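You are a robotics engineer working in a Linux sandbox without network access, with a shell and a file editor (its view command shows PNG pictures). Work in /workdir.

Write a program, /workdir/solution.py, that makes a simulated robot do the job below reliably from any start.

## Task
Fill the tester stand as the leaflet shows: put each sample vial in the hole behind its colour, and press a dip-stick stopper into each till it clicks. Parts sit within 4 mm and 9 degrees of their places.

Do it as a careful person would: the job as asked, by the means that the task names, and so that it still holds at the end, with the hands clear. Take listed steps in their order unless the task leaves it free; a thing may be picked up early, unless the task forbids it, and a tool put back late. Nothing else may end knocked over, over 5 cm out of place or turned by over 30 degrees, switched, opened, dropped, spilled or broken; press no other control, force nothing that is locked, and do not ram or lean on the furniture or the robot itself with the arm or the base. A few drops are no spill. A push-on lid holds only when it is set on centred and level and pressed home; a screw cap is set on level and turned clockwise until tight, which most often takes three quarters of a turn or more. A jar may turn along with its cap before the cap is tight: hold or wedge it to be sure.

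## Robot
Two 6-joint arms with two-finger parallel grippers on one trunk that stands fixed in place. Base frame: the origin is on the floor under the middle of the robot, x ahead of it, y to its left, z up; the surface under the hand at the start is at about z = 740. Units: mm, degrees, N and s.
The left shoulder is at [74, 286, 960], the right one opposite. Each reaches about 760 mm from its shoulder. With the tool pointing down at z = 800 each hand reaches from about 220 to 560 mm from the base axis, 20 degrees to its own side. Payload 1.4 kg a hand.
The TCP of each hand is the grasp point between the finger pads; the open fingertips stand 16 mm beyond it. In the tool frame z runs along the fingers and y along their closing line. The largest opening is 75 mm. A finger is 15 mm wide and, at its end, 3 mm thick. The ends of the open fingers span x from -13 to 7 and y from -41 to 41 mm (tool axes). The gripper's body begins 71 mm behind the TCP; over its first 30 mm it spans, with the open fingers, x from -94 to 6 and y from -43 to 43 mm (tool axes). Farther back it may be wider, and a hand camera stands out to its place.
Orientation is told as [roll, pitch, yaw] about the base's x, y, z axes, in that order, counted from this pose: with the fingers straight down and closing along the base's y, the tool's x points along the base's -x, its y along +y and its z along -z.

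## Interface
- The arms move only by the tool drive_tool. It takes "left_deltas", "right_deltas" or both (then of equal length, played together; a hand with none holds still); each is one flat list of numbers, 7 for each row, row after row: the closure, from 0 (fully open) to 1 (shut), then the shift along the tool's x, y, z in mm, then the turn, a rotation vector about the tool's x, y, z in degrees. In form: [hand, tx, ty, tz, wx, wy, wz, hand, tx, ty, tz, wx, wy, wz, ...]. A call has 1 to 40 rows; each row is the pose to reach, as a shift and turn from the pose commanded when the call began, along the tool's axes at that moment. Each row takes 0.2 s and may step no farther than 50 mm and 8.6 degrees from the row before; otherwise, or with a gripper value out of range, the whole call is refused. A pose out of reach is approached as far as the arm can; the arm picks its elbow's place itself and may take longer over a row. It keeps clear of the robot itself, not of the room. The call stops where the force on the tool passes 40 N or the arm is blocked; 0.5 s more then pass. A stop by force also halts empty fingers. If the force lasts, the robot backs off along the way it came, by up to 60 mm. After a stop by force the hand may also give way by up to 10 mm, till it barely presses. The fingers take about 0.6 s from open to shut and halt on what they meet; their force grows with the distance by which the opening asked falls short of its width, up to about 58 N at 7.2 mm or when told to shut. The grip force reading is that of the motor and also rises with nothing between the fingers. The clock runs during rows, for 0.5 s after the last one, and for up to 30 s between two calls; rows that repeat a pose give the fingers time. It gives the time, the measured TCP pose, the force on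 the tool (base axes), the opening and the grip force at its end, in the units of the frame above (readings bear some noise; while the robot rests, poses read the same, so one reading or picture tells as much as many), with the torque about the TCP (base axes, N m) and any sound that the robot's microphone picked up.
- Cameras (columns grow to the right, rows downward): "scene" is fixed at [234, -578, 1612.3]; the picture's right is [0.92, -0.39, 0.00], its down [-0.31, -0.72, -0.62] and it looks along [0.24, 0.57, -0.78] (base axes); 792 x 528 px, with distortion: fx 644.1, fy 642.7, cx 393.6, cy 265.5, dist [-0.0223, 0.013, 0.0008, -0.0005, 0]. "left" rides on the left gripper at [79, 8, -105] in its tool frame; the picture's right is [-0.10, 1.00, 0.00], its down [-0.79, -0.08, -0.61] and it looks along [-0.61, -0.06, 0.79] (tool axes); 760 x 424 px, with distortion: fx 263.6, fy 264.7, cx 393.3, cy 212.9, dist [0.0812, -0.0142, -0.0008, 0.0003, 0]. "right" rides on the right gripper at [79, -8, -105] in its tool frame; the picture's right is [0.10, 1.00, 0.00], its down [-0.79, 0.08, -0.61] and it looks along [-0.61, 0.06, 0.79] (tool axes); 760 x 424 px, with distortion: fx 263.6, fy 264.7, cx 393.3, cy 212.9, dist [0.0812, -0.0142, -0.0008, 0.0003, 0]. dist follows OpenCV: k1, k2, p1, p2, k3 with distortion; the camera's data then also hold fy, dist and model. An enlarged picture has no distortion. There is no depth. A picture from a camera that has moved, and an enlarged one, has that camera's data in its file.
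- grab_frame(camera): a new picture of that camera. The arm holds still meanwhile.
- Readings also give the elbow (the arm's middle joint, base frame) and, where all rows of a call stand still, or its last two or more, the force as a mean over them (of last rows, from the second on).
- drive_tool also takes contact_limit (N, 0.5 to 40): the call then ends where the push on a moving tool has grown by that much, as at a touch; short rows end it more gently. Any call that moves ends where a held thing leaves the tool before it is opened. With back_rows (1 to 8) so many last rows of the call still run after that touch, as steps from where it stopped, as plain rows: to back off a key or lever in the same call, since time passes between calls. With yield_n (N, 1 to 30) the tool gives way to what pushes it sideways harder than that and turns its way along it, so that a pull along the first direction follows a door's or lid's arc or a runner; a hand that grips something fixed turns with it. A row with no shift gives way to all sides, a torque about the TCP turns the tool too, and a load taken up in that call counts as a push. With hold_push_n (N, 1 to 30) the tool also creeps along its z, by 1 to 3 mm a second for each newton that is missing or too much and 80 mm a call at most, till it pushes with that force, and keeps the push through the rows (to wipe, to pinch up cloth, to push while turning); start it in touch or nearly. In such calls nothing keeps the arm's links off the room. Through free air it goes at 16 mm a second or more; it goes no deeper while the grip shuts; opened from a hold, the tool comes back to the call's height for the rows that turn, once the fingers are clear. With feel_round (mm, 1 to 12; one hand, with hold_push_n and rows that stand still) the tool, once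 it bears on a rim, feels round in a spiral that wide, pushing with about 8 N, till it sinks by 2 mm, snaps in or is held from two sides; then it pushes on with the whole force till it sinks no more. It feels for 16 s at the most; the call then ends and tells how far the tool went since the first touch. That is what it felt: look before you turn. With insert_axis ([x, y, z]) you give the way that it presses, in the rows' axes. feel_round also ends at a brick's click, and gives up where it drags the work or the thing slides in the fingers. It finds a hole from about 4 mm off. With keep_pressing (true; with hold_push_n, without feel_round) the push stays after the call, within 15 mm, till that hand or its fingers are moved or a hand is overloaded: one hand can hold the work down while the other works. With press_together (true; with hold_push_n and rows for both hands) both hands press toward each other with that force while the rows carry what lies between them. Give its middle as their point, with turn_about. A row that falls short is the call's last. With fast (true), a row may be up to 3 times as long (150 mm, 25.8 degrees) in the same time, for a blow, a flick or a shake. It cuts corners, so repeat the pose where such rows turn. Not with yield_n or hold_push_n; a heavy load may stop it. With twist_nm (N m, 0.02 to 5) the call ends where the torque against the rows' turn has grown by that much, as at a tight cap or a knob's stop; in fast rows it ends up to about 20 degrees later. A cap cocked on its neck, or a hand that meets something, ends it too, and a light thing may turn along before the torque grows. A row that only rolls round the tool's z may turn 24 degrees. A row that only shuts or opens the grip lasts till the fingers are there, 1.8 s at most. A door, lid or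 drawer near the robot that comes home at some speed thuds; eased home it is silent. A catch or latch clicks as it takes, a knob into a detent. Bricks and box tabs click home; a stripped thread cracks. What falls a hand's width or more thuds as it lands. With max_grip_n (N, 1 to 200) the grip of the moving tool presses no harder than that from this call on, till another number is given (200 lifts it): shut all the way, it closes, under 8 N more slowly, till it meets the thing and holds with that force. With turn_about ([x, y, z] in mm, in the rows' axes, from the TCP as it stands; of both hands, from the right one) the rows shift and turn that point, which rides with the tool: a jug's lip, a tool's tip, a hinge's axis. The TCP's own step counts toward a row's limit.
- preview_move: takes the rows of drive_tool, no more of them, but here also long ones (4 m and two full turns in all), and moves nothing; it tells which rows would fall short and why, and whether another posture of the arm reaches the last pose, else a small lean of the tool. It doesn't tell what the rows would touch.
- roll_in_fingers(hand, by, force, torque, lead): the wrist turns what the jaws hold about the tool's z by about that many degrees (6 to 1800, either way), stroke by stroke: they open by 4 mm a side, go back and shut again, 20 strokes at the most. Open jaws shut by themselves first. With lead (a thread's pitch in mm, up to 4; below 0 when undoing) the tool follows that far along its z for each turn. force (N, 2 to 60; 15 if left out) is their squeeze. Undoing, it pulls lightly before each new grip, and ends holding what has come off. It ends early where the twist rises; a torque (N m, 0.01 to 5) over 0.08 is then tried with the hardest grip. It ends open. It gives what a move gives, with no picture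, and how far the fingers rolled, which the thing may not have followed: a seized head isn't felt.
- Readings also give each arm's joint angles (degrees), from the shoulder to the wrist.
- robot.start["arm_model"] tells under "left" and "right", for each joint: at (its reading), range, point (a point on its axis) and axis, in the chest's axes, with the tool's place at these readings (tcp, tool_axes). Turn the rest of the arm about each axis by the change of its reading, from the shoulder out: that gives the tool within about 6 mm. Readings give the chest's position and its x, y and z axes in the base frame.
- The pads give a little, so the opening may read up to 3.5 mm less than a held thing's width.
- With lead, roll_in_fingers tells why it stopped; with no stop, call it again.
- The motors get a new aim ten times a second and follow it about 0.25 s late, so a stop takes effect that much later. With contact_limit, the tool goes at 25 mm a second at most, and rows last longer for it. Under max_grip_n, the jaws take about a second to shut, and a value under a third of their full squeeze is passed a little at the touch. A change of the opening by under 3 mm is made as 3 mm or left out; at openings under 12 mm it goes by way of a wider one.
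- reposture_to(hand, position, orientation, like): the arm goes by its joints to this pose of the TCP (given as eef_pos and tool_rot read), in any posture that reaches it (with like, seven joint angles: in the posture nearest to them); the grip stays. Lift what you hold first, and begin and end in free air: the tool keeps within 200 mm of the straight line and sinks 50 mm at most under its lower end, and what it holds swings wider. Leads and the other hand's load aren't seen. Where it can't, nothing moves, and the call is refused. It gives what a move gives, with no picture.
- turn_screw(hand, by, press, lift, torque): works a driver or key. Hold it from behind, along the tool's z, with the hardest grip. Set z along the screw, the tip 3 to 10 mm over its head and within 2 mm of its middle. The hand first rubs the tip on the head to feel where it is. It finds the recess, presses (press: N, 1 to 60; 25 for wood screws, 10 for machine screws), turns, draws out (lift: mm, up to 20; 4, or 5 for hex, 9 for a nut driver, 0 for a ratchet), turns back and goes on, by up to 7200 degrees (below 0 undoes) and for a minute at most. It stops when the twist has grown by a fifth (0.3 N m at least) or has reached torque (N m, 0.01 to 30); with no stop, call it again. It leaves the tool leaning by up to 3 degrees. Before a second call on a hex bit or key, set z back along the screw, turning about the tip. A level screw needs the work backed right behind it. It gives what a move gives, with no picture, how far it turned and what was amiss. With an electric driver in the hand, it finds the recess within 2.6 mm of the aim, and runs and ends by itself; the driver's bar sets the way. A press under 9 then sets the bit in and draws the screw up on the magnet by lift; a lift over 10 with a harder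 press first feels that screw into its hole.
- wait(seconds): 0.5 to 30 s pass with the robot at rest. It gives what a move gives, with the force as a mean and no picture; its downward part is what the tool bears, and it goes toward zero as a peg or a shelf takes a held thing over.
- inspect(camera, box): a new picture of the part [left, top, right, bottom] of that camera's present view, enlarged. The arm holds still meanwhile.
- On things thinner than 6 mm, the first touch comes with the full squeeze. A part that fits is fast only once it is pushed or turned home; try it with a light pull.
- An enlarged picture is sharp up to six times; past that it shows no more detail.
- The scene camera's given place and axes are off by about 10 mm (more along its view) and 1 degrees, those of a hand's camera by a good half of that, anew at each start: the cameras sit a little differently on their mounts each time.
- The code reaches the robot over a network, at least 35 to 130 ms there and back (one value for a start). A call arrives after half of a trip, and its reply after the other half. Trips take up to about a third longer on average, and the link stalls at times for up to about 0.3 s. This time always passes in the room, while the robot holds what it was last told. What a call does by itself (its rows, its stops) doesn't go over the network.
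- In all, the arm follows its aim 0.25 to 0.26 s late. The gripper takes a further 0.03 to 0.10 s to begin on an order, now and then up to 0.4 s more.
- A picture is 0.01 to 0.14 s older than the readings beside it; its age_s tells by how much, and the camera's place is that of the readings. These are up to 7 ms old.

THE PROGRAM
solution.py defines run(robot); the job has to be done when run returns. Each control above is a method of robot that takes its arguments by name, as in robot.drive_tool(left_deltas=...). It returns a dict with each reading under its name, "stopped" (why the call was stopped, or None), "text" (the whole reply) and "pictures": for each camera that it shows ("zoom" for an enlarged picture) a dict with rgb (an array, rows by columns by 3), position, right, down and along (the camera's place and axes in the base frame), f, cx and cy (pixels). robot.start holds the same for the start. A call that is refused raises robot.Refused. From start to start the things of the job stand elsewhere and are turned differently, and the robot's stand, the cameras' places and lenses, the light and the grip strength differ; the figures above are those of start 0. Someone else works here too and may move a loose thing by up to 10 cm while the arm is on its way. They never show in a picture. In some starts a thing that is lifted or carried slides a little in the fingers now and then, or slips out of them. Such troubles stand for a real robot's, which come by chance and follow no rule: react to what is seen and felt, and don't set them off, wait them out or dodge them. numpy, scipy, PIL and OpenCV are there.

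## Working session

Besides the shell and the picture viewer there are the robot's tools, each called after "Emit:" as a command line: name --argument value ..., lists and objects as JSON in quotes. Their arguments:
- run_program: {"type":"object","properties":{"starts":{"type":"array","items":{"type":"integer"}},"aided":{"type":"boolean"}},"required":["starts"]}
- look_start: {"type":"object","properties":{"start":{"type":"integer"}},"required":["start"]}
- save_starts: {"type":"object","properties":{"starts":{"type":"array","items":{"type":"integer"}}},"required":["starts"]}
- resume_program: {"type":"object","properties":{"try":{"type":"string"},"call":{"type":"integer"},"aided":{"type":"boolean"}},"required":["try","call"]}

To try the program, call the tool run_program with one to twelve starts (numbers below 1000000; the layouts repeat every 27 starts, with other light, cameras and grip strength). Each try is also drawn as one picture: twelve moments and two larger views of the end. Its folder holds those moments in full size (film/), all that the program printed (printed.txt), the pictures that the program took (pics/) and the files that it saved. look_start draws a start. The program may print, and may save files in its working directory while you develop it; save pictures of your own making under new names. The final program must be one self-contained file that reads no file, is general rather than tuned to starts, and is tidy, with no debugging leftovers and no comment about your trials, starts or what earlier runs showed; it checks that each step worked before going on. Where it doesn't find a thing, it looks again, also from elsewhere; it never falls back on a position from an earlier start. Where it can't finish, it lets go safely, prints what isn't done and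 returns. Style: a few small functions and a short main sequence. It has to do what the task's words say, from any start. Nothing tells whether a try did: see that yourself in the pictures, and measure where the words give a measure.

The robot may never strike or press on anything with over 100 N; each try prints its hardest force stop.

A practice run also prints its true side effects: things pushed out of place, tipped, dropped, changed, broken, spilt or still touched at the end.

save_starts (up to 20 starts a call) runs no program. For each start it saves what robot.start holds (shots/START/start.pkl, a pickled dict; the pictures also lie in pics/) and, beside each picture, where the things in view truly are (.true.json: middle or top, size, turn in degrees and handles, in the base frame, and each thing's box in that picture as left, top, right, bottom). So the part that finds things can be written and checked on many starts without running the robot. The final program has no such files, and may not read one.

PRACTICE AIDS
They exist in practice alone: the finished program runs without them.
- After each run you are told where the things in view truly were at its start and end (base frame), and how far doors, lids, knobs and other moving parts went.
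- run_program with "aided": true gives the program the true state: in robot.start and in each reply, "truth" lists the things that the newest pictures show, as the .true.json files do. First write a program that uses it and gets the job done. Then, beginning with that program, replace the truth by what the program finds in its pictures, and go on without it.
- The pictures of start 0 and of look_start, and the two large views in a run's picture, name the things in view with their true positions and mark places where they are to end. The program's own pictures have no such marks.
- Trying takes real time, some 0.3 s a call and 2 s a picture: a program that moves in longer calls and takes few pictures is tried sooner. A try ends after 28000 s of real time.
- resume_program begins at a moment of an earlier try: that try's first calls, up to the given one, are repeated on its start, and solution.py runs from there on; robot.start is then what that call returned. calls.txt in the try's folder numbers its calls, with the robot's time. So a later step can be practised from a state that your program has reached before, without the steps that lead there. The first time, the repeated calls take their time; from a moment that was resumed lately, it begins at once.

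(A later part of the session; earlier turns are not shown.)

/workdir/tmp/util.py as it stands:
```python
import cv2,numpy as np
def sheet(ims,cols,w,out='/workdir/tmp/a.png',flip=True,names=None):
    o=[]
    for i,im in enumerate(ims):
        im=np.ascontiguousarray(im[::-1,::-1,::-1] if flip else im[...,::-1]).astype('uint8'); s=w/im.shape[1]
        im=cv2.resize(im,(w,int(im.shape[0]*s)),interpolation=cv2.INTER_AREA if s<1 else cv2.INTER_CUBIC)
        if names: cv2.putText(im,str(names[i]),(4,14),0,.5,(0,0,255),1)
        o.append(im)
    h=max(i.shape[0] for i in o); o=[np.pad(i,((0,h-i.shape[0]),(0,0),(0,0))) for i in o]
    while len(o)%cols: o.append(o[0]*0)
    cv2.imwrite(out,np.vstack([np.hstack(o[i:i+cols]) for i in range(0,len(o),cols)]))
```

```bash
cd /workdir && cat src/a_base.py src/b_vision.py
```

```text
"""Fill the tester stand: each vial behind its colour, then a stopper pressed into each.

Poses are 4 x 4 matrices in mm. The hand cameras measure the stand, the blocks and the
held part against their known shapes, and every move is made relative to that.
"""
import cv2
import numpy as np
from numpy.linalg import inv, norm
from scipy.ndimage import gaussian_filter1d
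from scipy.spatial.transform import Rotation

TABLE = 740.0
COLOURS = ("pink", "green", "yellow", "purple", "orange", "blue")
PAINT = {
    "pink": (220, 112, 155), "green": (45, 145, 78), "yellow": (228, 200, 45),
    "purple": (128, 72, 165), "orange": (240, 125, 42), "blue": (48, 110, 195),
    "wood": (175, 135, 85), "marble": (135, 162, 140), "grey": (170, 170, 170),
    "white": (225, 225, 225), "dark": (12, 12, 12),
}
# hue, spread of the hue, least and most saturation
SHADES = {
    "pink": (336, 16, 0.3, 1), "green": (140, 22, 0.42, 1), "yellow": (51, 9, 0.55, 1),
    "purple": (276, 20, 0.3, 1), "orange": (23, 9, 0.66, 1), "blue": (214, 16, 0.42, 1),
    "wood": (33, 11, 0.3, 0.72), "marble": (135, 40, 0.08, 0.38),
}
RADIUS = 7.0                      # of a vial and of a stopper's head
VIAL_LENGTH = 46.0
BAND = (21.0, 38.5)               # a vial's coloured band, above its foot
HEAD = 11.0                       # height of a stopper's head
STEM = 38.0                       # plug and dip stick below the head
TIP = np.array([6.3, 0.0, 15.7])  # lowest corner of the leaning fingers, tool frame
STIFFNESS = [8e4] * 4 + [1e4] * 3  # of the joints, N mm per radian
DOWN = np.diag([-1.0, 1.0, -1.0])
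AXES = np.eye(3)
UP = AXES[2]


class Trouble(Exception):
    """A step did not work."""


# ---------------------------------------------------------------- geometry

def frame(place=(0, 0, 0), axes=AXES):
    pose = np.eye(4)
    pose[:3, :3], pose[:3, 3] = axes, place
    return pose


def turn(degrees):
    return cv2.Rodrigues(np.radians(np.asarray(degrees, float)))[0]


def turn_of(axes):
    return Rotation.from_matrix(axes).as_rotvec(degrees=True)


def turn_about(point, degrees):
    axes = turn(degrees)
    return frame(point - axes @ point, axes)


def apply(pose, points):
    return np.asarray(points, float) @ pose[:3, :3].T + pose[:3, 3]


def raised(pose, height):
    return frame(UP * height) @ pose


def heading(vector):
    return np.degrees(np.arctan2(vector[1], vector[0]))


def righting(pose):
    """The turn that sets a pose's z axis upright."""
    axis = np.cross(pose[:3, 2], UP)
    return axis / (norm(axis) + 1e-9) * np.degrees(np.arccos(np.clip(pose[2, 2], -1, 1)))


def leaning(azimuth, lean):
    return turn(UP * azimuth) @ turn([0, -lean, 0]) @ DOWN


# ---------------------------------------------------------------- pictures

def camera_pose(picture):
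    axes = np.c_[picture["right"], picture["down"], picture["along"]]
    return frame(picture["position"], Rotation.from_matrix(axes).as_matrix())


def colour_cast(picture):
    """The tint that the camera gives to the grey table."""
    pixels = picture["rgb"][20:150, 150:600].reshape(-1, 3) + 1.0
    low, high = pixels.min(1), pixels.max(1)
    pixels = pixels[(low > 50) & (high < 250) & (low > 0.7 * high)]
    return np.median(pixels / pixels.mean(1, keepdims=True), 0) if len(pixels) else np.ones(3)


def sample(image, pixels):
    pixels = np.asarray(pixels, np.float32)
    if pixels.ndim == 2:
        return sample(image, pixels[None])[0]
    return cv2.remap(image, pixels, None, cv2.INTER_LINEAR)


class View:
    """A picture, the camera's pose, and which pixels the fingers leave free."""

    def __init__(self, picture, cast, camera, hand, opening):
        self.rgb = (picture["rgb"] / cast).astype(np.float32)
        self.camera, self.hand = camera, hand
        self.focus = np.array([picture["f"], picture.get("fy", picture["f"])])
        self.centre = np.array([picture["cx"], picture["cy"]])
        self.distortion = picture.get("dist", np.zeros(5))
        self.free = np.zeros(self.rgb.shape[:2], np.float32)
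        self.free[4:-4, 4:-4] = 1
        finger = np.array([[8, -1, 17], [-6, -1, 17], [8, 4, 17], [8, 30, -71], [-90, -1, -71]])
        for side in (-1, 1):
            corners = self.project(apply(hand, (finger + [0, opening / 2, 0]) * [1, side, 1]))
            cv2.fillConvexPoly(self.free, cv2.convexHull(corners.astype(np.int32)), 0)
        self.masks = {}
        self.hsv = cv2.split(cv2.cvtColor(cv2.GaussianBlur(self.rgb, (0, 0), 0.8), cv2.COLOR_RGB2HSV))

    def project(self, points):
        local = apply(inv(self.camera), points)
        x, y = np.moveaxis(local[..., :2] / np.maximum(local[..., 2:], 1), -1, 0)
        k1, k2, p1, p2 = self.distortion[:4]
        r2 = np.minimum(x * x + y * y, 4)
        gain = 1 + k1 * r2 + k2 * r2 * r2
        bent = [x * gain + 2 * p1 * x * y + p2 * (r2 + 2 * x * x),
                y * gain + p1 * (r2 + 2 * y * y) + 2 * p2 * x * y]
        return np.stack(bent, -1) * self.focus + self.centre

    def eye(self, pose):
        """The camera's place in a thing's own frame."""
        return apply(inv(pose), self.camera[:3, 3])

    def mask(self, shade):
        if shade not in self.masks:
            hue, saturation, value = self.hsv
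            bright = np.percentile(value[::4, ::4], 80)
            if shade == "dark":
                mask = value < 0.25 * bright
            elif shade == "white":
                mask = (saturation < 0.22) & (value > 0.5 * bright)
            elif shade == "band":
                mask = np.max([self.mask(colour) for colour in COLOURS], 0)
            else:
                middle, spread, least, most = SHADES[shade]
                mask = ((abs((hue - middle + 180) % 360 - 180) < spread) & (saturation > least)
                        & (saturation <= most) & (value > 0.15 * bright))
            self.masks[shade] = mask * self.free
        return self.masks[shade]


# ---------------------------------------------------------------- edges and their fit
# An edge point is a row of: place, tangent, outward direction, expected change of tint.

def tint(rgb):
    rgb = np.asarray(rgb, float) + 6
    total = rgb.sum(-1, keepdims=True)
    return np.concatenate([rgb / total, np.log(total)], -1)


def contrast(inner, outer):
    step = tint(PAINT[inner]) - tint(PAINT[outer])
    step *= [0, 0, 0, 1] if "dark" in (inner, outer) else [1, 1, 1, 0]
    return step / (step @ step)


def line(start, end, outward, change, spacing=3.0):
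    way = np.subtract(end, start, dtype=float)
    length = norm(way)
    steps = np.linspace(0.6 * spacing, length - 0.6 * spacing, max(2, int(length / spacing)))
    return [np.concatenate([start + way * s / length, way / length, outward, change]) for s in steps]


def arc(centre, radius, towards, rise, change, count=10):
    """The part of a level circle on the side given; rise 0 points outward, +-1 up or down."""
    edges = []
    for angle in np.radians(heading(towards) + np.linspace(-65, 65, count)):
        out = np.array([np.cos(angle), np.sin(angle), 0])
        edges.append(np.concatenate([centre + radius * out, [-out[1], out[0], 0],
                                     UP * rise if rise else out, change]))
    return edges


def flanks(foot, radius, height, eye, change):
    """Both sides of an upright cylinder's outline."""
    sight = (eye - foot)[:2]
    edges = []
    for side in (-1, 1):
        angle = np.radians(heading(sight)) + side * np.arccos(min(1, radius / norm(sight)))
        out = np.array([np.cos(angle), np.sin(angle), 0])
        edges += line(foot + radius * out, foot + radius * out + UP * height, out, change, 1.3)
    return edges


def box_outline(size, eye, change):
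    half = np.array(size) / 2
    sight = eye - UP * half[2]
    edges = []
    for k, i, j in ((0, 1, 2), (1, 2, 0), (2, 0, 1)):
        for a, b in ((-1, -1), (-1, 1), (1, -1), (1, 1)):
            if (a * sight[i] > half[i]) != (b * sight[j] > half[j]):
                out = a * AXES[i] + b * AXES[j]
                middle = UP * half[2] + out * half
                edges += line(middle - half * AXES[k], middle + half * AXES[k], out, change)
    return edges


def band_edges(foot, eye, colour):
    low, high = foot + UP * BAND[0], foot + UP * BAND[1]
    change = contrast(colour, "grey")
    return (flanks(low, RADIUS + 0.15, BAND[1] - BAND[0], eye, change)
            + arc(low, RADIUS + 0.15, eye - foot, -1, change) + arc(high, RADIUS + 0.15, eye - foot, 1, change))


def head_edges(foot, eye):
    change = contrast("white", "wood")
    return (flanks(foot, RADIUS, HEAD, eye, change) + arc(foot, RADIUS, eye - foot, -1, change)
            + arc(foot + UP * HEAD, RADIUS, foot - eye, 1, change))


def unhidden(edges, eye, posts):
    """The edge points that none of the upright parts, given by their tops, hides."""
    edges = np.array(edges)
    sight = eye - edges[:, :3]
    flat = (sight[:, :2] ** 2).sum(1)
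    keep = np.ones(len(edges), bool)
    for top in posts:
        away = top[:2] - edges[:, :2]
        share = (away * sight[:, :2]).sum(1) / flat
        miss = norm(away - share[:, None] * sight[:, :2], axis=1)
        entry = share - np.sqrt(np.maximum((RADIUS + 1) ** 2 - miss ** 2, 0) / flat)
        keep &= ~((miss < RADIUS + 1) & (entry > 0) & (edges[:, 2] + entry * sight[:, 2] < top[2] + 1))
    return edges[keep]


def find_edges(view, pose, edges, span):
    """For each edge point: its place, its normal in the picture and the way to the real edge."""
    points = apply(pose, edges[:, :3])
    pixels = view.project(points)
    along, outward = (view.project(points + 0.1 * edges[:, k:k + 3] @ pose[:3, :3].T) - pixels for k in (3, 6))
    along /= norm(along, axis=1, keepdims=True) + 1e-9
    normal = along[:, ::-1] * [1, -1]
    normal *= np.sign((outward * normal).sum(1))[:, None]
    steps = np.arange(-int(2 * span) - 10, int(2 * span) + 11) / 2
    across = pixels[:, None] + normal[:, None] * steps[:, None]
    profile = np.mean([sample(view.rgb, across + k * along[:, None]) for k in range(-2, 3)], 0)
    rows = np.arange(len(edges))

    def fall(values):
        return -8 * gaussian_filter1d(values.sum(2), 2, axis=1, order=1, mode="nearest")

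    # The tint, which shading leaves alone, picks the edge; the plain colours then place it.
    drop = fall(tint(profile) * edges[:, None, 9:])
    peak = (drop >= np.roll(drop, 1, 1)) & (drop > np.roll(drop, -1, 1)) & (drop > 0.22)
    peak &= (abs(steps) <= span) & (sample(view.free, across) > 0.5)
    best = np.where(peak, np.minimum(drop, 1) * np.exp(-0.5 * (steps / span) ** 2), -abs(steps)).argmax(1)
    found = peak[rows, best]
    drop = fall(profile * (profile[rows, best - 5] - profile[rows, best + 5])[:, None])
    best = np.where(abs(steps - steps[best, None]) <= 1.5, drop, -np.inf).argmax(1)
    a, b, c = (drop[rows, best + k] for k in (-1, 0, 1))
    offset = steps[best] + np.clip(0.25 * (a - c) / np.minimum(a - 2 * b + c, -1e-9), -0.5, 0.5)
    return points, normal, offset, found


def fit(view, pose, model, leeway, spans=(6, 6, 3, 3, 1.5, 1), axes=AXES):
    """Move a pose till the model's edges lie on the picture's; also gives the share that do.

    leeway: how far it may plausibly shift along (mm) and turn about (degrees) the axes.
    """
    prior, moved = np.diag(1 / np.square(np.array(leeway, float))), np.zeros(6)
    edges = np.array(model(view.eye(pose)))
    for span in spans:
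        scale = view.focus[0] / np.median(norm(edges[:, :3] - view.eye(pose), axis=1))
        span = max(span * scale, 2.5)
        points, normal, offset, found = find_edges(view, pose, edges, span)
        if found.sum() < 10:
            return pose, 0.0
        pixels, pivot = view.project(points), points[found].mean(0)
        ways = list(axes.T) + [np.radians(np.cross(axis, points - pivot)) for axis in axes.T]
        slope = np.stack([100 * ((view.project(points + way / 100) - pixels) * normal).sum(1) for way in ways], 1)
        step = np.zeros(6)
        for noise in np.maximum(span * np.array([1, 0.7, 0.5, 0.35, 0.25, 0.25]), 0.6):
            weight = found / (1 + ((offset - slope @ step) / noise) ** 2) ** 2 / min(noise, 2) ** 2
            weight *= min(1, 40 / found.sum())
            step = np.linalg.solve(slope.T @ (slope * weight[:, None]) + prior,
                                   slope.T @ (weight * offset) - prior @ moved)
        moved += step
        pose = frame(axes @ step[:3]) @ turn_about(pivot, axes @ step[3:]) @ pose
    close = found & (abs(offset - slope @ step) < max(1.2, 0.6 * scale))
    return pose, close.sum() / max((sample(view.free, pixels) > 0.5).sum(), 0.25 * len(edges))


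def search(view, marks, middle, reach, count=3, cell=3.0):
    """The poses on the table where most marks (x, y, z, shade, weight) meet their shade."""
    pad, size = int(130 / cell), 2 * int(reach / cell) + 1
    ticks = (np.arange(size + 2 * pad) - pad - size // 2) * cell
    grid = np.dstack([*np.meshgrid(ticks, ticks, indexing="ij"), np.zeros((len(ticks),) * 2)]) + middle
    pixels = {z: view.project(grid + UP * z) for z in {mark[2] for mark in marks}}
    maps = {(z, shade): cv2.GaussianBlur(sample(view.mask(shade), pixels[z]), (0, 0), 0.8)
            for z, shade in {mark[2:4] for mark in marks}}
    turns = [turn(UP * yaw) for yaw in range(0, 360, 5)]
    scores = np.zeros((len(turns), size, size), np.float32)
    for score, axes in zip(scores, turns):
        cells = np.round(np.array([mark[:2] for mark in marks]) @ axes[:2, :2].T / cell).astype(int) + pad
        for (i, j), mark in zip(cells, marks):
            score += mark[4] * maps[mark[2:4]][i:i + size, j:j + size]
    best, poses = scores.max(0), []
    for _ in range(count):
        i, j = np.unravel_index(best.argmax(), best.shape)
        poses.append(frame(grid[i + pad, j + pad], turns[scores[:, i, j].argmax()]))
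        best[max(0, i - 6):i + 7, max(0, j - 6):j + 7] = -np.inf
    return poses


# ---------------------------------------------------------------- the things on the table

class Stand:
    name, size = "tester stand", (216, 64, 26)
    seats = [np.array([34 * (i - 2.5), 10.0, 8.0]) for i in range(6)]

    def __init__(self):
        self.pose = None
        self.filled = set()

    def marks(self):
        marks = []
        for i, (x, y, _) in enumerate(self.seats):
            marks += [(x - 7, -18, 26, COLOURS[i], 1), (x + 7, -18, 26, COLOURS[i], 1),
                      (x + 17, y, 26, "marble", 0.3), (x, 26, 26, "marble", 0.3),
                      (x, y, 34, COLOURS[i], 1) if i in self.filled else (x, y, 26, "dark", 1)]
        return marks

    def edges(self, eye):
        edges = box_outline(self.size, eye, contrast("marble", "grey"))
        for i, seat in enumerate(self.seats):
            label, change = np.array([seat[0], -18, 26]), contrast(COLOURS[i], "marble")
            for out, along in ((9 * AXES[1], 14.5 * AXES[0]), (14.5 * AXES[0], 9 * AXES[1])):
                for side in (out, -out):
                    edges += line(label + side - along, label + side + along, side, change)
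            if i in self.filled:
                edges += band_edges(seat, eye, COLOURS[i])[::2]
            else:
                edges += arc(np.append(seat[:2], 23.8), 7.6, seat - eye, 0, contrast("dark", "marble"))
        return unhidden(edges, eye, [self.seats[i] + UP * VIAL_LENGTH for i in self.filled])


class Block:
    """A wooden block with six seats for vials or for stoppers."""

    def __init__(self, name, height, seat_height, shade, shade_height, part_height):
        self.name, self.size, self.pose = name, (110, 72, height), None
        self.seats = [np.array([38.0 * i, 19.0 * j, seat_height]) for j in (-1, 1) for i in (-1, 0, 1)]
        self.parts = dict.fromkeys(range(6), shade)
        self.shade_height, self.part_height = shade_height, part_height

    def marks(self):
        top = self.size[2]
        marks = [(*self.seats[i][:2], self.shade_height, shade, 2) for i, shade in self.parts.items()]
        marks += [(x, y, z, "wood", 0.5) for x in (-50, -19, 19, 50) for y in (-31, 0, 31) for z in (3, top)]
        ring = [(x, y) for x in (-50, 0, 50) for y in (-44, 44)] + [(x, y) for x in (-63, 63) for y in (-25, 25)]
        return marks + [(x, y, z, "wood", -0.5) for x, y in ring for z in (3, top)]

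    def edges(self, eye):
        edges = box_outline(self.size, eye, contrast("wood", "grey"))
        for i, shade in self.parts.items():
            if shade == "white":
                edges += head_edges(self.seats[i], eye)
            elif shade in COLOURS:
                edges += band_edges(self.seats[i], eye, shade)
        return unhidden(edges, eye, [self.seats[i] + UP * self.part_height for i in self.parts])
```

```bash
cd /workdir && cat src/c_arm.py src/dbg.py; echo ------; cat tmp/e1.py; echo -----; cat tmp/e2.py
```

```text
# ---------------------------------------------------------------- an arm

class Arm:
    """Moves one hand and looks through its camera, with the readings' errors taken out."""

    def __init__(self, robot, side):
        self.robot, self.side, self.reply = robot, side, robot.start
        self.shoulder = np.add(robot.start["arm_model"][side]["point"][0], robot.start["chest position"])
        self.shoulder[2] = robot.start["chest position"][2]
        self.read = self.read_pose()
        self.aim = self.read.copy()
        self.closure = 0.0
        picture = robot.start["pictures"][side]
        self.cast = colour_cast(picture)
        self.mount = inv(self.read) @ camera_pose(picture)
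        self.lens = self.mount.copy()     # the camera, as measured against the fingertips
        self.slant = np.eye(4)            # the true hand in the frame of the one that is read

    def reading(self, name):
        return np.array(self.reply[f"{self.side}_{name}"], float)

    def read_pose(self):
        axes = Rotation.from_euler("xyz", self.reading("tool_rot"), degrees=True).as_matrix()
        return frame(self.reading("eef_pos"), axes @ DOWN)

    @property
    def pose(self):
        return self.read @ self.slant

    def over(self, point, lean, swing=0.0):
        """The hand's pose with the fingertips at a point, leaning away from the shoulder."""
        axes = leaning(heading(point - self.shoulder) + swing, lean)
        return frame(point - axes @ TIP, axes)

    def drive(self, poses, **options):
        rows = []
        for pose in poses:
            step = inv(self.aim) @ pose
            rows += [self.closure, *step[:3, 3], *turn_of(step[:3, :3])]
        self.reply = self.robot.drive_tool(**{f"{self.side}_deltas": [float(x) for x in rows]}, **options)
        self.read = self.read_pose()
        self.aim = self.read.copy() if self.reply["stopped"] else poses[-1]

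    def move(self, goal, pace=28.0, **options):
        """Go straight to a pose, easing in and out; pace is the mean step of a row in mm."""
        start, goal = self.aim, goal @ inv(self.slant)
        shift, twist = goal[:3, 3] - start[:3, 3], turn_of(goal[:3, :3] @ start[:3, :3].T)
        count = min(39, 1 + int(max(norm(shift) / pace, norm(twist) / 5, np.sqrt(norm(shift)) / 2)))
        shares = [s * s * (3 - 2 * s) for s in np.arange(1, count + 1) / count] + [1]
        self.drive([frame(start[:3, 3] + s * shift, turn(s * twist) @ start[:3, :3]) for s in shares], **options)

    def settle(self, goal, sideways=0.7, upward=1.2, pace=28.0):
        """Go to a pose, then make up for what the soft joints fall short by."""
        self.move(goal, pace)
        for _ in range(5):
            miss = goal[:3, 3] - self.pose[:3, 3]
            if (norm(miss[:2]) < sideways and abs(miss[2]) < upward) or norm(miss) > 12:
                break
            self.move(frame(0.7 * miss) @ self.aim @ self.slant)

    def straining(self, pose, force):
        """The aim at which the soft joints push with a force while the hand is held at a pose."""
        model = self.robot.start["arm_model"][self.side]
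        tip, chain, bend = apply(self.read, TIP), frame(self.reply["chest position"]), np.eye(4)
        for point, axis, at, angle, stiffness in zip(model["point"], model["axis"], model["at"],
                                                     self.reading("joint angles"), STIFFNESS):
            pivot, way = apply(chain, point), chain[:3, :3] @ axis
            bend = bend @ turn_about(pivot, way * np.degrees(way @ np.cross(tip - pivot, force) / stiffness))
            chain = chain @ turn_about(np.array(point), np.multiply(axis, angle - at))
        return pose @ inv(self.read) @ bend @ self.read

    def grip(self, opening, **options):
        self.closure = 1 - opening / 75
        self.drive([self.aim] * 3, **options)

    def look(self, point=None, zoom=1.0):
        """A view of the hand's camera: all of it, or enlarged round a point."""
        if point is None:
            picture = self.robot.grab_frame(camera=self.side)["pictures"][self.side]
        else:
            whole = self.robot.start["pictures"][self.side]
            size = np.array(whole["rgb"].shape[1::-1])
            local = apply(inv(self.pose @ self.lens), point)
            pixel = local[:2] / max(local[2], 1) * whole["f"] + [whole["cx"], whole["cy"]]
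            corner = np.clip(pixel - size / zoom / 2, 0, size - size / zoom)
            box = [int(x) for x in (*corner, *(corner + size / zoom))]
            picture = self.robot.inspect(camera=self.side, box=box)["pictures"]["zoom"]
        self.read = camera_pose(picture) @ inv(self.mount)
        return View(picture, self.cast, self.pose @ self.lens, self.pose, self.reading("width"))

    def measure_lens(self):
        """Find the camera's true place from the two open fingertips; tells if they were seen."""
        view = self.look(apply(self.pose, TIP), 2.6)
        sight = TIP - self.lens[:3, 3]
        onward = np.cross(AXES[1], sight) / norm(sight[::2])
        ys, steps = np.arange(-65, 65, 0.1), np.arange(-35, 25, 0.1)
        plane = TIP + ys[None, :, None] * AXES[1] + steps[:, None, None] * onward
        grey = sample(view.hsv[2], view.project(apply(view.hand, plane)))
        dark = (grey < np.mean(np.percentile(grey[grey > 0], [5, 70]))) & (grey > 0)
        labels = cv2.connectedComponents(cv2.morphologyEx(np.uint8(dark), cv2.MORPH_OPEN, np.ones((9, 9))))[1]
        tips = []
        for half in (ys < 0, ys > 0):
            rows, columns = np.nonzero(labels == 1 + np.bincount(labels[:120, half].ravel(), minlength=2)[1:].argmax())
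            if not len(rows) or not 15 < np.ptp(columns[rows > rows.max() - 15]) < 60:
                return False
            tips.append((ys[columns[rows > rows.max() - 8]].mean(), steps[rows.max()]))
        (y, step), (gap, skew) = np.mean(tips, 0), np.subtract(tips[1], tips[0])
        if abs(skew) > 3 or not 60 < gap < 100:
            return False
        self.lens[:3, 3] = TIP - (sight + y * AXES[1] + step * onward) * (self.reading("width") + 3.2) / gap
        return True

    def level(self, pose, gain=1.0):
        """Learn the hand's slant from a thing that stands level; gives its corrected pose."""
        change = turn_about(self.pose[:3, 3], gain * righting(pose))
        self.slant = inv(self.read) @ change @ self.pose
        return change @ pose



# ---- development logging
import pickle as _pk
np.set_printoptions(precision=1, suppress=True, linewidth=200)
_LOG = []
_N = [0]
_T = [None]
def note(*a):
    with open('log.txt', 'a') as f: print(f'[{_N[0]}]', *a, file=f)
class _Spy:
    def __init__(s, r): s._r = r; s.start = r.start; s.Refused = r.Refused
    def __getattr__(s, k):
        def f(**kw):
            _N[0] += 1
            r = getattr(s._r, k)(**kw)
            if r.get('truth'): _T[0] = r['truth']
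            _LOG.append((_N[0], k, kw, {a: b for a, b in r.items() if a != 'pictures'}))
            extra = {a: b for a, b in r.items() if k == 'drive_tool' and b and not a.startswith(('left', 'right', 'chest')) and a not in ('text', 'clock', 'truth', 'pictures')}
            if extra: note('   !!', extra)
            return r
        return f
_vi = View.__init__
_VIEWS = {}
def _vinit(self, picture, cast, camera, hand, opening):
    _vi(self, picture, cast, camera, hand, opening)
    self.n = _N[0]
    _VIEWS[_N[0]] = ({k: v for k, v in picture.items() if k != 'rgb'}, cast, camera, hand, opening)
View.__init__ = _vinit
_run = run
def run(robot):
    try: _run(_Spy(robot))
    finally: _pk.dump((_LOG, _VIEWS), open('log.pkl', 'wb'))
def truth(key, near=None):
    T = [t for t in (_T[0] or []) if key in t['name']]
    if near is not None: T = sorted(T, key=lambda t: norm(np.array(t['centre']) - near))[:1]
    return [(t['centre'], t['tilt']) for t in T]
------
def locate(arm, thing, view, tilt=0.7, reach=130):
    mid = thing.pose[:3,3] if thing.pose is not None else thing.guess
    c = search(view, thing.marks(), mid, reach) + ([thing.pose] if thing.pose is not None else [])
    fits=[fit(view, p, thing.edges, (30,30,15,tilt,tilt,10)) for p in c]
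    pose,q = max(fits,key=lambda a:a[1])
    note(thing.name,[round(f[1],2) for f in fits],pose[:3,3],righting(pose),round(heading(pose[:3,0]),1))
    pose=arm.level(pose)
    thing.pose=pose
    return pose
def survey(arm, stand, block):
    s=1 if arm.side=='left' else -1
    arm.move(arm.over(np.array([380,s*250,950.]),45))
    note('lens',arm.lens[:3,3],arm.measure_lens(),arm.lens[:3,3].copy())
    arm.grip(32);
    arm.grip(75);note(arm.measure_lens(),arm.lens[:3,3].copy())
    arm.move(arm.over(np.array([350,s*170,940.]),20))
    v=arm.look()
    stand.pose=None
    locate(arm,stand,v,4,300)
    locate(arm,stand,arm.look(stand.pose[:3,3],2.5),4)
    locate(arm,block,arm.look(),.5,250)
    locate(arm,block,arm.look(block.pose[:3,3]+[0,0,25],3),.7)
def park(arm):
    arm.move(arm.over(arm.shoulder+[230,arm.shoulder[1]*.25,-10],5))
def near(arm): return arm.look(apply(arm.pose,TIP)-UP*35,1.8)
def run(robot):
    L,R=Arm(robot,'left'),Arm(robot,'right')
    stand=Stand();V=Block('vial block',16,5,'band',33,46);S=Block('stopper block',46,46,'white',53,11)
    stand.guess=np.array([530,0,740.]);V.guess=np.array([500,200,740.]);S.guess=np.array([500,-180,740.])
    park(L);park(R)
    survey(L,stand,V)
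    lean=33
    seat=lambda:apply(V.pose,V.seats[i])
    i=int(np.argmin([norm(apply(V.pose,s)-L.shoulder) for s in V.seats]))
    L.closure=1-32/75
    L.move(L.over(seat()+UP*90,lean))
    for z in (60,52):
        v=near(L);locate(L,V,v)
        for k in V.parts:
            px=v.project(apply(v.hand@inv(L.pose)@V.pose,[V.seats[k]+[0,0,h] for h in (22,25,28)]))
            V.parts[k]=max(COLOURS,key=lambda c:sample(v.mask(c),px).sum())
        L.settle(L.over(seat()+UP*z,lean))
    note(V.parts);col=V.parts[i]
    locate(L,V,near(L))
    fwd=lambda arm,p:2*turn(UP*heading(p-arm.shoulder))[:,0]
    L.settle(L.over(seat()+UP*34-fwd(L,seat()),lean))
    locate(L,V,near(L))
    held=inv(L.pose)@frame(seat(),turn(UP*heading(seat()-L.shoulder)))
    note('held guess',held[:3,3])
    L.grip(0,max_grip_n=25);note('grip',L.reading('width'),L.reading('grip_force'),L.reading('force'))
    def see_vial():
        nonlocal held
        v=L.look(apply(L.pose@held,[0,0,25]),4)
        p,q=fit(v,v.hand@held,lambda e:band_edges(np.zeros(3),e,col),(4,2,4,1,6,1),(3,3,1.5,1,.5),v.hand[:3,:3])
        held=inv(v.hand)@p;note('held',round(q,2),held[:3,3],'tilt',righting(p),apply(p,[0,0,23]),truth(col+' sample'))
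    see_vial()
    L.move(raised(L.pose,65),10);del V.parts[i];see_vial()
    h=COLOURS.index(col)
    def goal(arm,z):
        p=apply(stand.pose,stand.seats[h]+UP*z)
        return frame(p,turn(UP*heading(p-arm.shoulder)))@inv(held)
    L.move(goal(L,65))
    for z in (35,24,24):
        locate(L,stand,near(L));L.settle(goal(L,z));see_vial()
    locate(L,stand,near(L));note('miss',goal(L,24)[:3,3]-L.pose[:3,3])
    for z in range(6):
        L.move(raised(L.aim@L.slant,-4));note('in',L.pose[:3,3]-goal(L,0)[:3,3],L.reading('force'))
    see_vial()
    L.grip(28);L.move(raised(L.pose,40),10);stand.filled.add(h);locate(L,stand,near(L));note(truth(col+' sample'))
    L.move(raised(L.pose,60));park(L)
    survey(R,stand,S)
    seat=lambda:apply(S.pose,S.seats[0])
    R.closure=1-32/75
    R.move(R.over(seat()+UP*55,lean))
    for z in (25,16):
        locate(R,S,near(R));R.settle(R.over(seat()+UP*z-fwd(R,seat()),lean))
    locate(R,S,near(R));R.settle(R.over(seat()+UP*1.5-fwd(R,seat()),lean));locate(R,S,near(R))
    held=inv(R.pose)@frame(seat(),turn(UP*heading(seat()-R.shoulder)));note('held',held[:3,3]);held[1,3]=0
    R.grip(0,max_grip_n=25);note('grip',R.reading('width'),R.reading('grip_force'),R.reading('force'))
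    def see(): R.look(apply(R.pose@held,[0,0,-12]),3.5);c=apply(R.pose@held,[0,0,-13.5]);note('stopper',c,truth('dip',c),R.reading('width'))
    see()
    for z in range(5): R.move(raised(R.aim@R.slant,14),6);note(R.reading('force'))
    see();del S.parts[0]
    R.move(goal(R,46+65))
    for z in (46+48,46+41,46+25,46+12):
        locate(R,stand,near(R));R.settle(goal(R,z));see()
    for z in range(6):
        R.move(raised(R.aim@R.slant,-2));note('in',R.pose[:3,3]-goal(R,46)[:3,3],R.reading('force'))
    see();R.grip(28);see()
    R.move(raised(R.pose,25),10);R.grip(0)
    top=lambda z:R.over(apply(stand.pose,stand.seats[h]+UP*z),lean)
    locate(R,stand,near(R));R.settle(top(70));locate(R,stand,near(R));R.settle(top(68))
    for z in range(14):
        R.move(raised(R.aim@R.slant,-3));note('press',R.pose[:3,3]-top(57)[:3,3],R.reading('force'))
        if R.reading('force')[2]>28 or 'click' in R.reply['text']:break
    see();R.move(top(80));see();near(R)
-----
def locate(arm, thing, view, tilt=0.7, reach=130):
    mid = thing.pose[:3,3] if thing.pose is not None else thing.guess
    c = search(view, thing.marks(), mid, reach) + ([thing.pose] if thing.pose is not None else [])
    fits=[fit(view, p, thing.edges, (30,30,15,tilt,tilt,10)) for p in c]
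    pose,q = max(fits,key=lambda a:a[1])
    note(thing.name,[round(f[1],2) for f in fits],pose[:3,3],righting(pose),round(heading(pose[:3,0]),1))
    pose=arm.level(pose)
    thing.pose=pose
    return pose
def survey(arm, stand, block):
    s=1 if arm.side=='left' else -1
    arm.move(arm.over(np.array([380,s*250,950.]),45))
    note('lens',arm.lens[:3,3],arm.measure_lens(),arm.lens[:3,3].copy())
    arm.grip(32);
    arm.grip(75);note(arm.measure_lens(),arm.lens[:3,3].copy())
    arm.move(arm.over(np.array([350,s*170,940.]),20))
    v=arm.look()
    stand.pose=None
    locate(arm,stand,v,4,300)
    locate(arm,stand,arm.look(stand.pose[:3,3],2.5),4)
    locate(arm,block,arm.look(),.5,250)
    locate(arm,block,arm.look(block.pose[:3,3]+[0,0,25],3),.7)
def park(arm):
    arm.move(arm.over(arm.shoulder+[230,arm.shoulder[1]*.25,-10],5))
def near(arm): return arm.look(apply(arm.pose,TIP)-UP*35,1.8)
def run(robot):
    L,R=Arm(robot,'left'),Arm(robot,'right')
    stand=Stand();V=Block('vial block',16,5,'band',33,46);S=Block('stopper block',46,46,'white',53,11)
    stand.guess=np.array([530,0,740.]);V.guess=np.array([500,200,740.]);S.guess=np.array([500,-180,740.])
    park(L);park(R)
    survey(L,stand,V)
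    h=1;lean=35
    top=lambda z:L.over(apply(stand.pose,stand.seats[h]+UP*(18+z))-2*turn(UP*heading(stand.pose[:3,3]-L.shoulder))[:,0],lean)
    L.closure=1
    L.move(top(70))
    for z in (25,6,5):
        locate(L,stand,near(L));L.settle(top(z))
    L.move(top(-10));near(L);note(L.pose[:3,3]-top(0)[:3,3],L.reading('force'))
    base=L.read.copy()
    for d in ([-110,-10,0],[-70,-80,0]):
        d=np.array(d,float);F=d/norm(d)*5-UP*4
        rows=[L.straining(base,F*k/3) for k in (1,2,3)]+[L.straining(frame(d*k/20)@base,F) for k in range(1,21)]
        base=frame(d)@base
        L.drive(rows);note(L.read[:3,3]-base[:3,3],L.reading('force'))
        L.drive([L.straining(base,F*k/3) for k in (2,1,0)])
        locate(L,stand,near(L))
    L.move(raised(L.pose,60));locate(L,stand,near(L))
```

```bash
cd /workdir && cat tmp/pics.py tmp/lay.py tmp/kin0.py; ls runs; ls tmp; python3 tmp/lay.py
```

```text
import sys,glob,pickle,os;sys.path.insert(0,'/workdir/tmp')
from util import *
def files(d):
    log,views=pickle.load(open(d+'/log.pkl','rb'))
    fs=sorted([f for f in glob.glob(d+'/pics/*.png') if not os.path.basename(f).startswith('000')],key=lambda f:int(os.path.basename(f).split('_')[0]))
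    ns=[n for n,k,kw,r in log if k in('inspect','grab_frame')]
    return dict(zip(ns,fs)),log,views
if __name__=='__main__':
    d=sorted(glob.glob(f'/workdir/runs/*{sys.argv[1]}'))[-1];F,log,views=files(d)
    ns=[min(F,key=lambda n:abs(n-int(a))) for a in sys.argv[4:]]
    sheet([cv2.imread(F[n])[...,::-1] for n in ns],int(sys.argv[2]),int(sys.argv[3]),names=ns)
import json,numpy as np,pickle
def truth(s):
    th=json.load(open(f'/workdir/shots/{s}/pics/000_scene.true.json'))['things']
    st=[t for t in th if 'stand' in t['name']][0]
    a=np.radians(st['yaw']); u=np.array([np.cos(a),np.sin(a)]); v=np.array([-u[1],u[0]])
    holes=np.array([np.array(st['centre'][:2])+u*(i-2.5)*34+v*11 for i in range(6)])
    V=np.array([t['centre'][:2] for t in th if 'sample' in t['name']])
    S=np.array([t['centre'][:2] for t in th if 'dip' in t['name']])
    return st,holes,V,S
if __name__=='__main__':
    L=np.array([60,300]);R=np.array([60,-300])
    for s in range(27):
        st,H,V,S=truth(s)
        d=lambda P,A:np.linalg.norm(P-A,axis=1)
        f=lambda x:'%d-%d'%(x.min(),x.max())
        print(s,'yaw',st['yaw'],'H L',f(d(H,L)),'R',f(d(H,R)),'best',int(np.minimum(d(H,L),d(H,R)).max()),'| V L',f(d(V,L)),'R',f(d(V,R)),'| S L',f(d(S,L)),'R',f(d(S,R)))
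    for s in (0,1,2,27):
        print(pickle.load(open(f'shots/{s}/start.pkl','rb'))['arm_model']['left'])
from vis0 import *
DOWN=np.diag([-1.,1,-1])
IDX=[0,1,3,4,5,6]
def fk(m,q):
    T=np.eye(4);J=[]
    for i,a in zip(IDX,q):
        p=np.array(m['point'][i])+[0,0,960];ax=np.array(m['axis'][i])
        J.append((apply(T,p),T[:3,:3]@ax))
        R=turn(ax*(a-m['at'][i]));T=T@frame(p-R@p,R)
    T=T@frame(np.array(m['tcp'])+[0,0,960],np.array(m['tool_axes']).T)
    return T,np.array([np.r_[np.cross(a,T[:3,3]-p)*np.pi/180,a] for p,a in J]).T
def diff(A,B): return np.r_[A[:3,3]-B[:3,3],Rot.from_matrix(A[:3,:3]@B[:3,:3].T).as_rotvec(degrees=True)]
def ik(m,T,q):
    q=np.array(q,float)
    for _ in range(20):
        A,J=fk(m,q);q+=np.clip(np.linalg.solve(J,diff(T,A)),-10,10)
    return q
def tool(r,h): return frame(r[h+'_eef_pos'],Rot.from_euler('xyz',r[h+'_tool_rot'],degrees=True).as_matrix()@DOWN)
003_start3
004_start3
005_start18
005_start3
005_start7
006_start3
007_start22
008_start22
009_start22
010_start6
a.png
e1.py
e2.py
geo.py
head22.py
kin0.py
lay.py
lib0.py
m0.png
m1.png
m2.png
mm.py
mont.py
pics.py
res1.pkl
stiff.py
t1.py
t2.py
t3.py
track.py
util.py
vis0.py
vis1.py
0 yaw 161.0 H L 507-662 R 417-538 best 538 | V L 411-492 R 615-674 | S L 639-721 R 349-409
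1 yaw -75.0 H L 517-631 R 585-638 best 592 | V L 394-456 R 655-732 | S L 597-679 R 423-477
2 yaw -27.0 H L 430-600 R 565-634 best 600 | V L 508-551 R 722-806 | S L 588-653 R 468-546
3 yaw 22.0 H L 560-648 R 453-622 best 622 | V L 464-528 R 568-648 | S L 691-775 R 494-534
4 yaw 143.0 H L 502-671 R 552-617 best 617 | V L 424-478 R 602-685 | S L 640-725 R 423-473
5 yaw 52.0 H L 533-554 R 483-646 best 554 | V L 405-463 R 622-702 | S L 631-716 R 444-483
6 yaw -22.0 H L 572-742 R 686-785 best 742 | V L 480-523 R 719-803 | S L 590-654 R 460-539
7 yaw -60.0 H L 460-617 R 497-508 best 502 | V L 428-483 R 609-692 | S L 678-762 R 446-486
8 yaw 136.0 H L 455-624 R 495-534 best 534 | V L 421-466 R 598-683 | S L 652-722 R 385-457
9 yaw -6.0 H L 466-631 R 603-723 best 631 | V L 476-548 R 712-776 | S L 560-644 R 463-518
10 yaw -20.0 H L 495-663 R 562-664 best 663 | V L 357-414 R 594-674 | S L 618-702 R 462-512
11 yaw 53.0 H L 507-523 R 460-624 best 523 | V L 473-525 R 681-752 | S L 623-696 R 387-459
12 yaw 26.0 H L 516-619 R 532-700 best 619 | V L 391-446 R 593-676 | S L 654-738 R 450-504
13 yaw -12.0 H L 509-664 R 474-603 best 603 | V L 507-585 R 626-685 | S L 646-731 R 408-449
14 yaw -150.0 H L 486-565 R 462-631 best 565 | V L 419-461 R 657-742 | S L 638-723 R 489-530
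15 yaw 30.0 H L 537-601 R 430-600 best 600 | V L 446-507 R 632-710 | S L 664-731 R 439-512
16 yaw -152.0 H L 537-612 R 450-620 best 612 | V L 405-488 R 616-669 | S L 615-682 R 407-483
17 yaw -145.0 H L 546-573 R 352-520 best 520 | V L 494-549 R 615-696 | S L 609-694 R 318-360
18 yaw -17.0 H L 470-639 R 577-678 best 639 | V L 424-493 R 678-748 | S L 591-666 R 456-525
19 yaw -83.0 H L 514-636 R 478-539 best 523 | V L 422-495 R 580-654 | S L 640-721 R 371-427
20 yaw -109.0 H L 549-585 R 507-640 best 558 | V L 315-399 R 513-581 | S L 656-741 R 476-529
21 yaw 173.0 H L 448-607 R 534-655 best 607 | V L 439-487 R 663-745 | S L 613-656 R 459-544
22 yaw -124.0 H L 495-514 R 393-552 best 496 | V L 477-520 R 684-768 | S L 626-711 R 381-420
23 yaw 136.0 H L 425-594 R 483-514 best 514 | V L 465-546 R 670-721 | S L 698-763 R 495-566
24 yaw 16.0 H L 526-659 R 584-745 best 659 | V L 447-488 R 663-748 | S L 552-636 R 483-531
25 yaw -80.0 H L 515-637 R 508-563 best 537 | V L 460-499 R 630-715 | S L 608-692 R 342-392
26 yaw -147.0 H L 466-556 R 517-686 best 556 | V L 349-424 R 673-751 | S L 549-633 R 482-527
{'at': [44.14, 17.41, 0.0, 83.48, 78.82, 90.23, 44.2], 'range': [[-148.0, 173.0], [-88.0, 118.0], [0.0, 0.0], [2.0, 175.0], [-88.0, 88.0], [2.0, 178.0], [-118.0, 118.0]], 'point': [[60.0, 300.0, -40.9], [74.3, 286.1, 0.0], [74.3, 286.1, 0.0], [131.0, 231.0, 251.9], [311.8, 55.6, 264.5], [340.5, 27.9, 190.7], [312.3, 55.4, 155.2]], 'axis': [[0.0, 0.0, -1.0], [0.6964, 0.7177, 0.0], [0.0, 0.0, 0.0], [0.6964, 0.7177, 0.0], [0.6964, 0.7177, 0.0], [0.7177, -0.6964, 0.005], [-0.0064, 0.0006, 1.0]], 'slides': [False, False, False, False, False, False, False], 'tcp': [269.2, 55.2, 24.0], 'tool_axes': [[-1.0, -0.0012, -0.0064], [-0.0012, 1.0, -0.0006], [0.0064, -0.0006, -1.0]]}
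{'at': [-36.28, 4.51, 0.0, 103.8, 71.28, 90.39, -36.28], 'range': [[-148.0, 173.0], [-88.0, 118.0], [0.0, 0.0], [2.0, 175.0], [-88.0, 88.0], [2.0, 178.0], [-118.0, 118.0]], 'point': [[60.0, 300.0, -40.9], [76.1, 311.8, 0.0], [76.1, 311.8, 0.0], [92.9, 324.1, 263.2], [295.6, 472.9, 243.2], [327.8, 496.6, 169.5], [296.1, 473.5, 133.9]], 'axis': [[0.0, 0.0, -1.0], [-0.5917, 0.8062, 0.0], [0.0, 0.0, 0.0], [-0.5917, 0.8062, 0.0], [-0.5917, 0.8062, 0.0], [0.8061, 0.5917, 0.0073], [-0.0019, -0.0098, 1.0]], 'slides': [False, False, False, False, False, False, False], 'tcp': [252.3, 474.8, 2.8], 'tool_axes': [[-1.0, 0.0001, -0.0019], [0.0001, 1.0, 0.0098], [0.0019, 0.0098, -1.0]]}
{'at': [14.49, 11.26, 0.0, 95.94, 72.62, 90.3, 14.54], 'range': [[-148.0, 173.0], [-88.0, 118.0], [0.0, 0.0], [2.0, 175.0], [-88.0, 88.0], [2.0, 178.0], [-118.0, 118.0]], 'point': [[60.0, 300.0, -40.9], [79.4, 295.0, 0.0], [79.4, 295.0, 0.0], [129.3, 282.1, 258.9], [373.0, 219.1, 243.8], [411.5, 209.1, 169.9], [373.4, 219.2, 134.5]], 'axis': [[0.0, 0.0, -1.0], [0.2503, 0.9682, 0.0], [0.0, 0.0, 0.0], [0.2503, 0.9682, 0.0], [0.2503, 0.9682, 0.0], [0.9682, -0.2503, 0.0031], [-0.0043, -0.0043, 1.0]], 'slides': [False, False, False, False, False, False, False], 'tcp': [330.0, 219.7, 3.3], 'tool_axes': [[-1.0, -0.0008, -0.0043], [-0.0008, 1.0, 0.0043], [0.0043, 0.0043, -1.0]]}
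{'at': [-26.37, 5.27, 0.0, 103.03, 71.42, 90.61, -26.38], 'range': [[-148.0, 173.0], [-88.0, 118.0], [0.0, 0.0], [2.0, 175.0], [-88.0, 88.0], [2.0, 178.0], [-118.0, 118.0]], 'point': [[60.0, 300.0, -40.9], [77.9, 308.9, 0.0], [77.9, 308.9, 0.0], [99.7, 319.6, 262.9], [324.9, 431.3, 242.9], [360.6, 449.1, 169.1], [325.2, 431.9, 133.6]], 'axis': [[0.0, 0.0, -1.0], [-0.4442, 0.8959, 0.0], [0.0, 0.0, 0.0], [-0.4442, 0.8959, 0.0], [-0.4442, 0.8959, 0.0], [0.8959, 0.4442, 0.0049], [0.0003, -0.0116, 0.9999]], 'slides': [False, False, False, False, False, False, False], 'tcp': [281.2, 433.5, 2.7], 'tool_axes': [[-1.0, 0.0001, 0.0003], [0.0001, 0.9999, 0.0116], [-0.0003, 0.0116, -0.9999]]}
```

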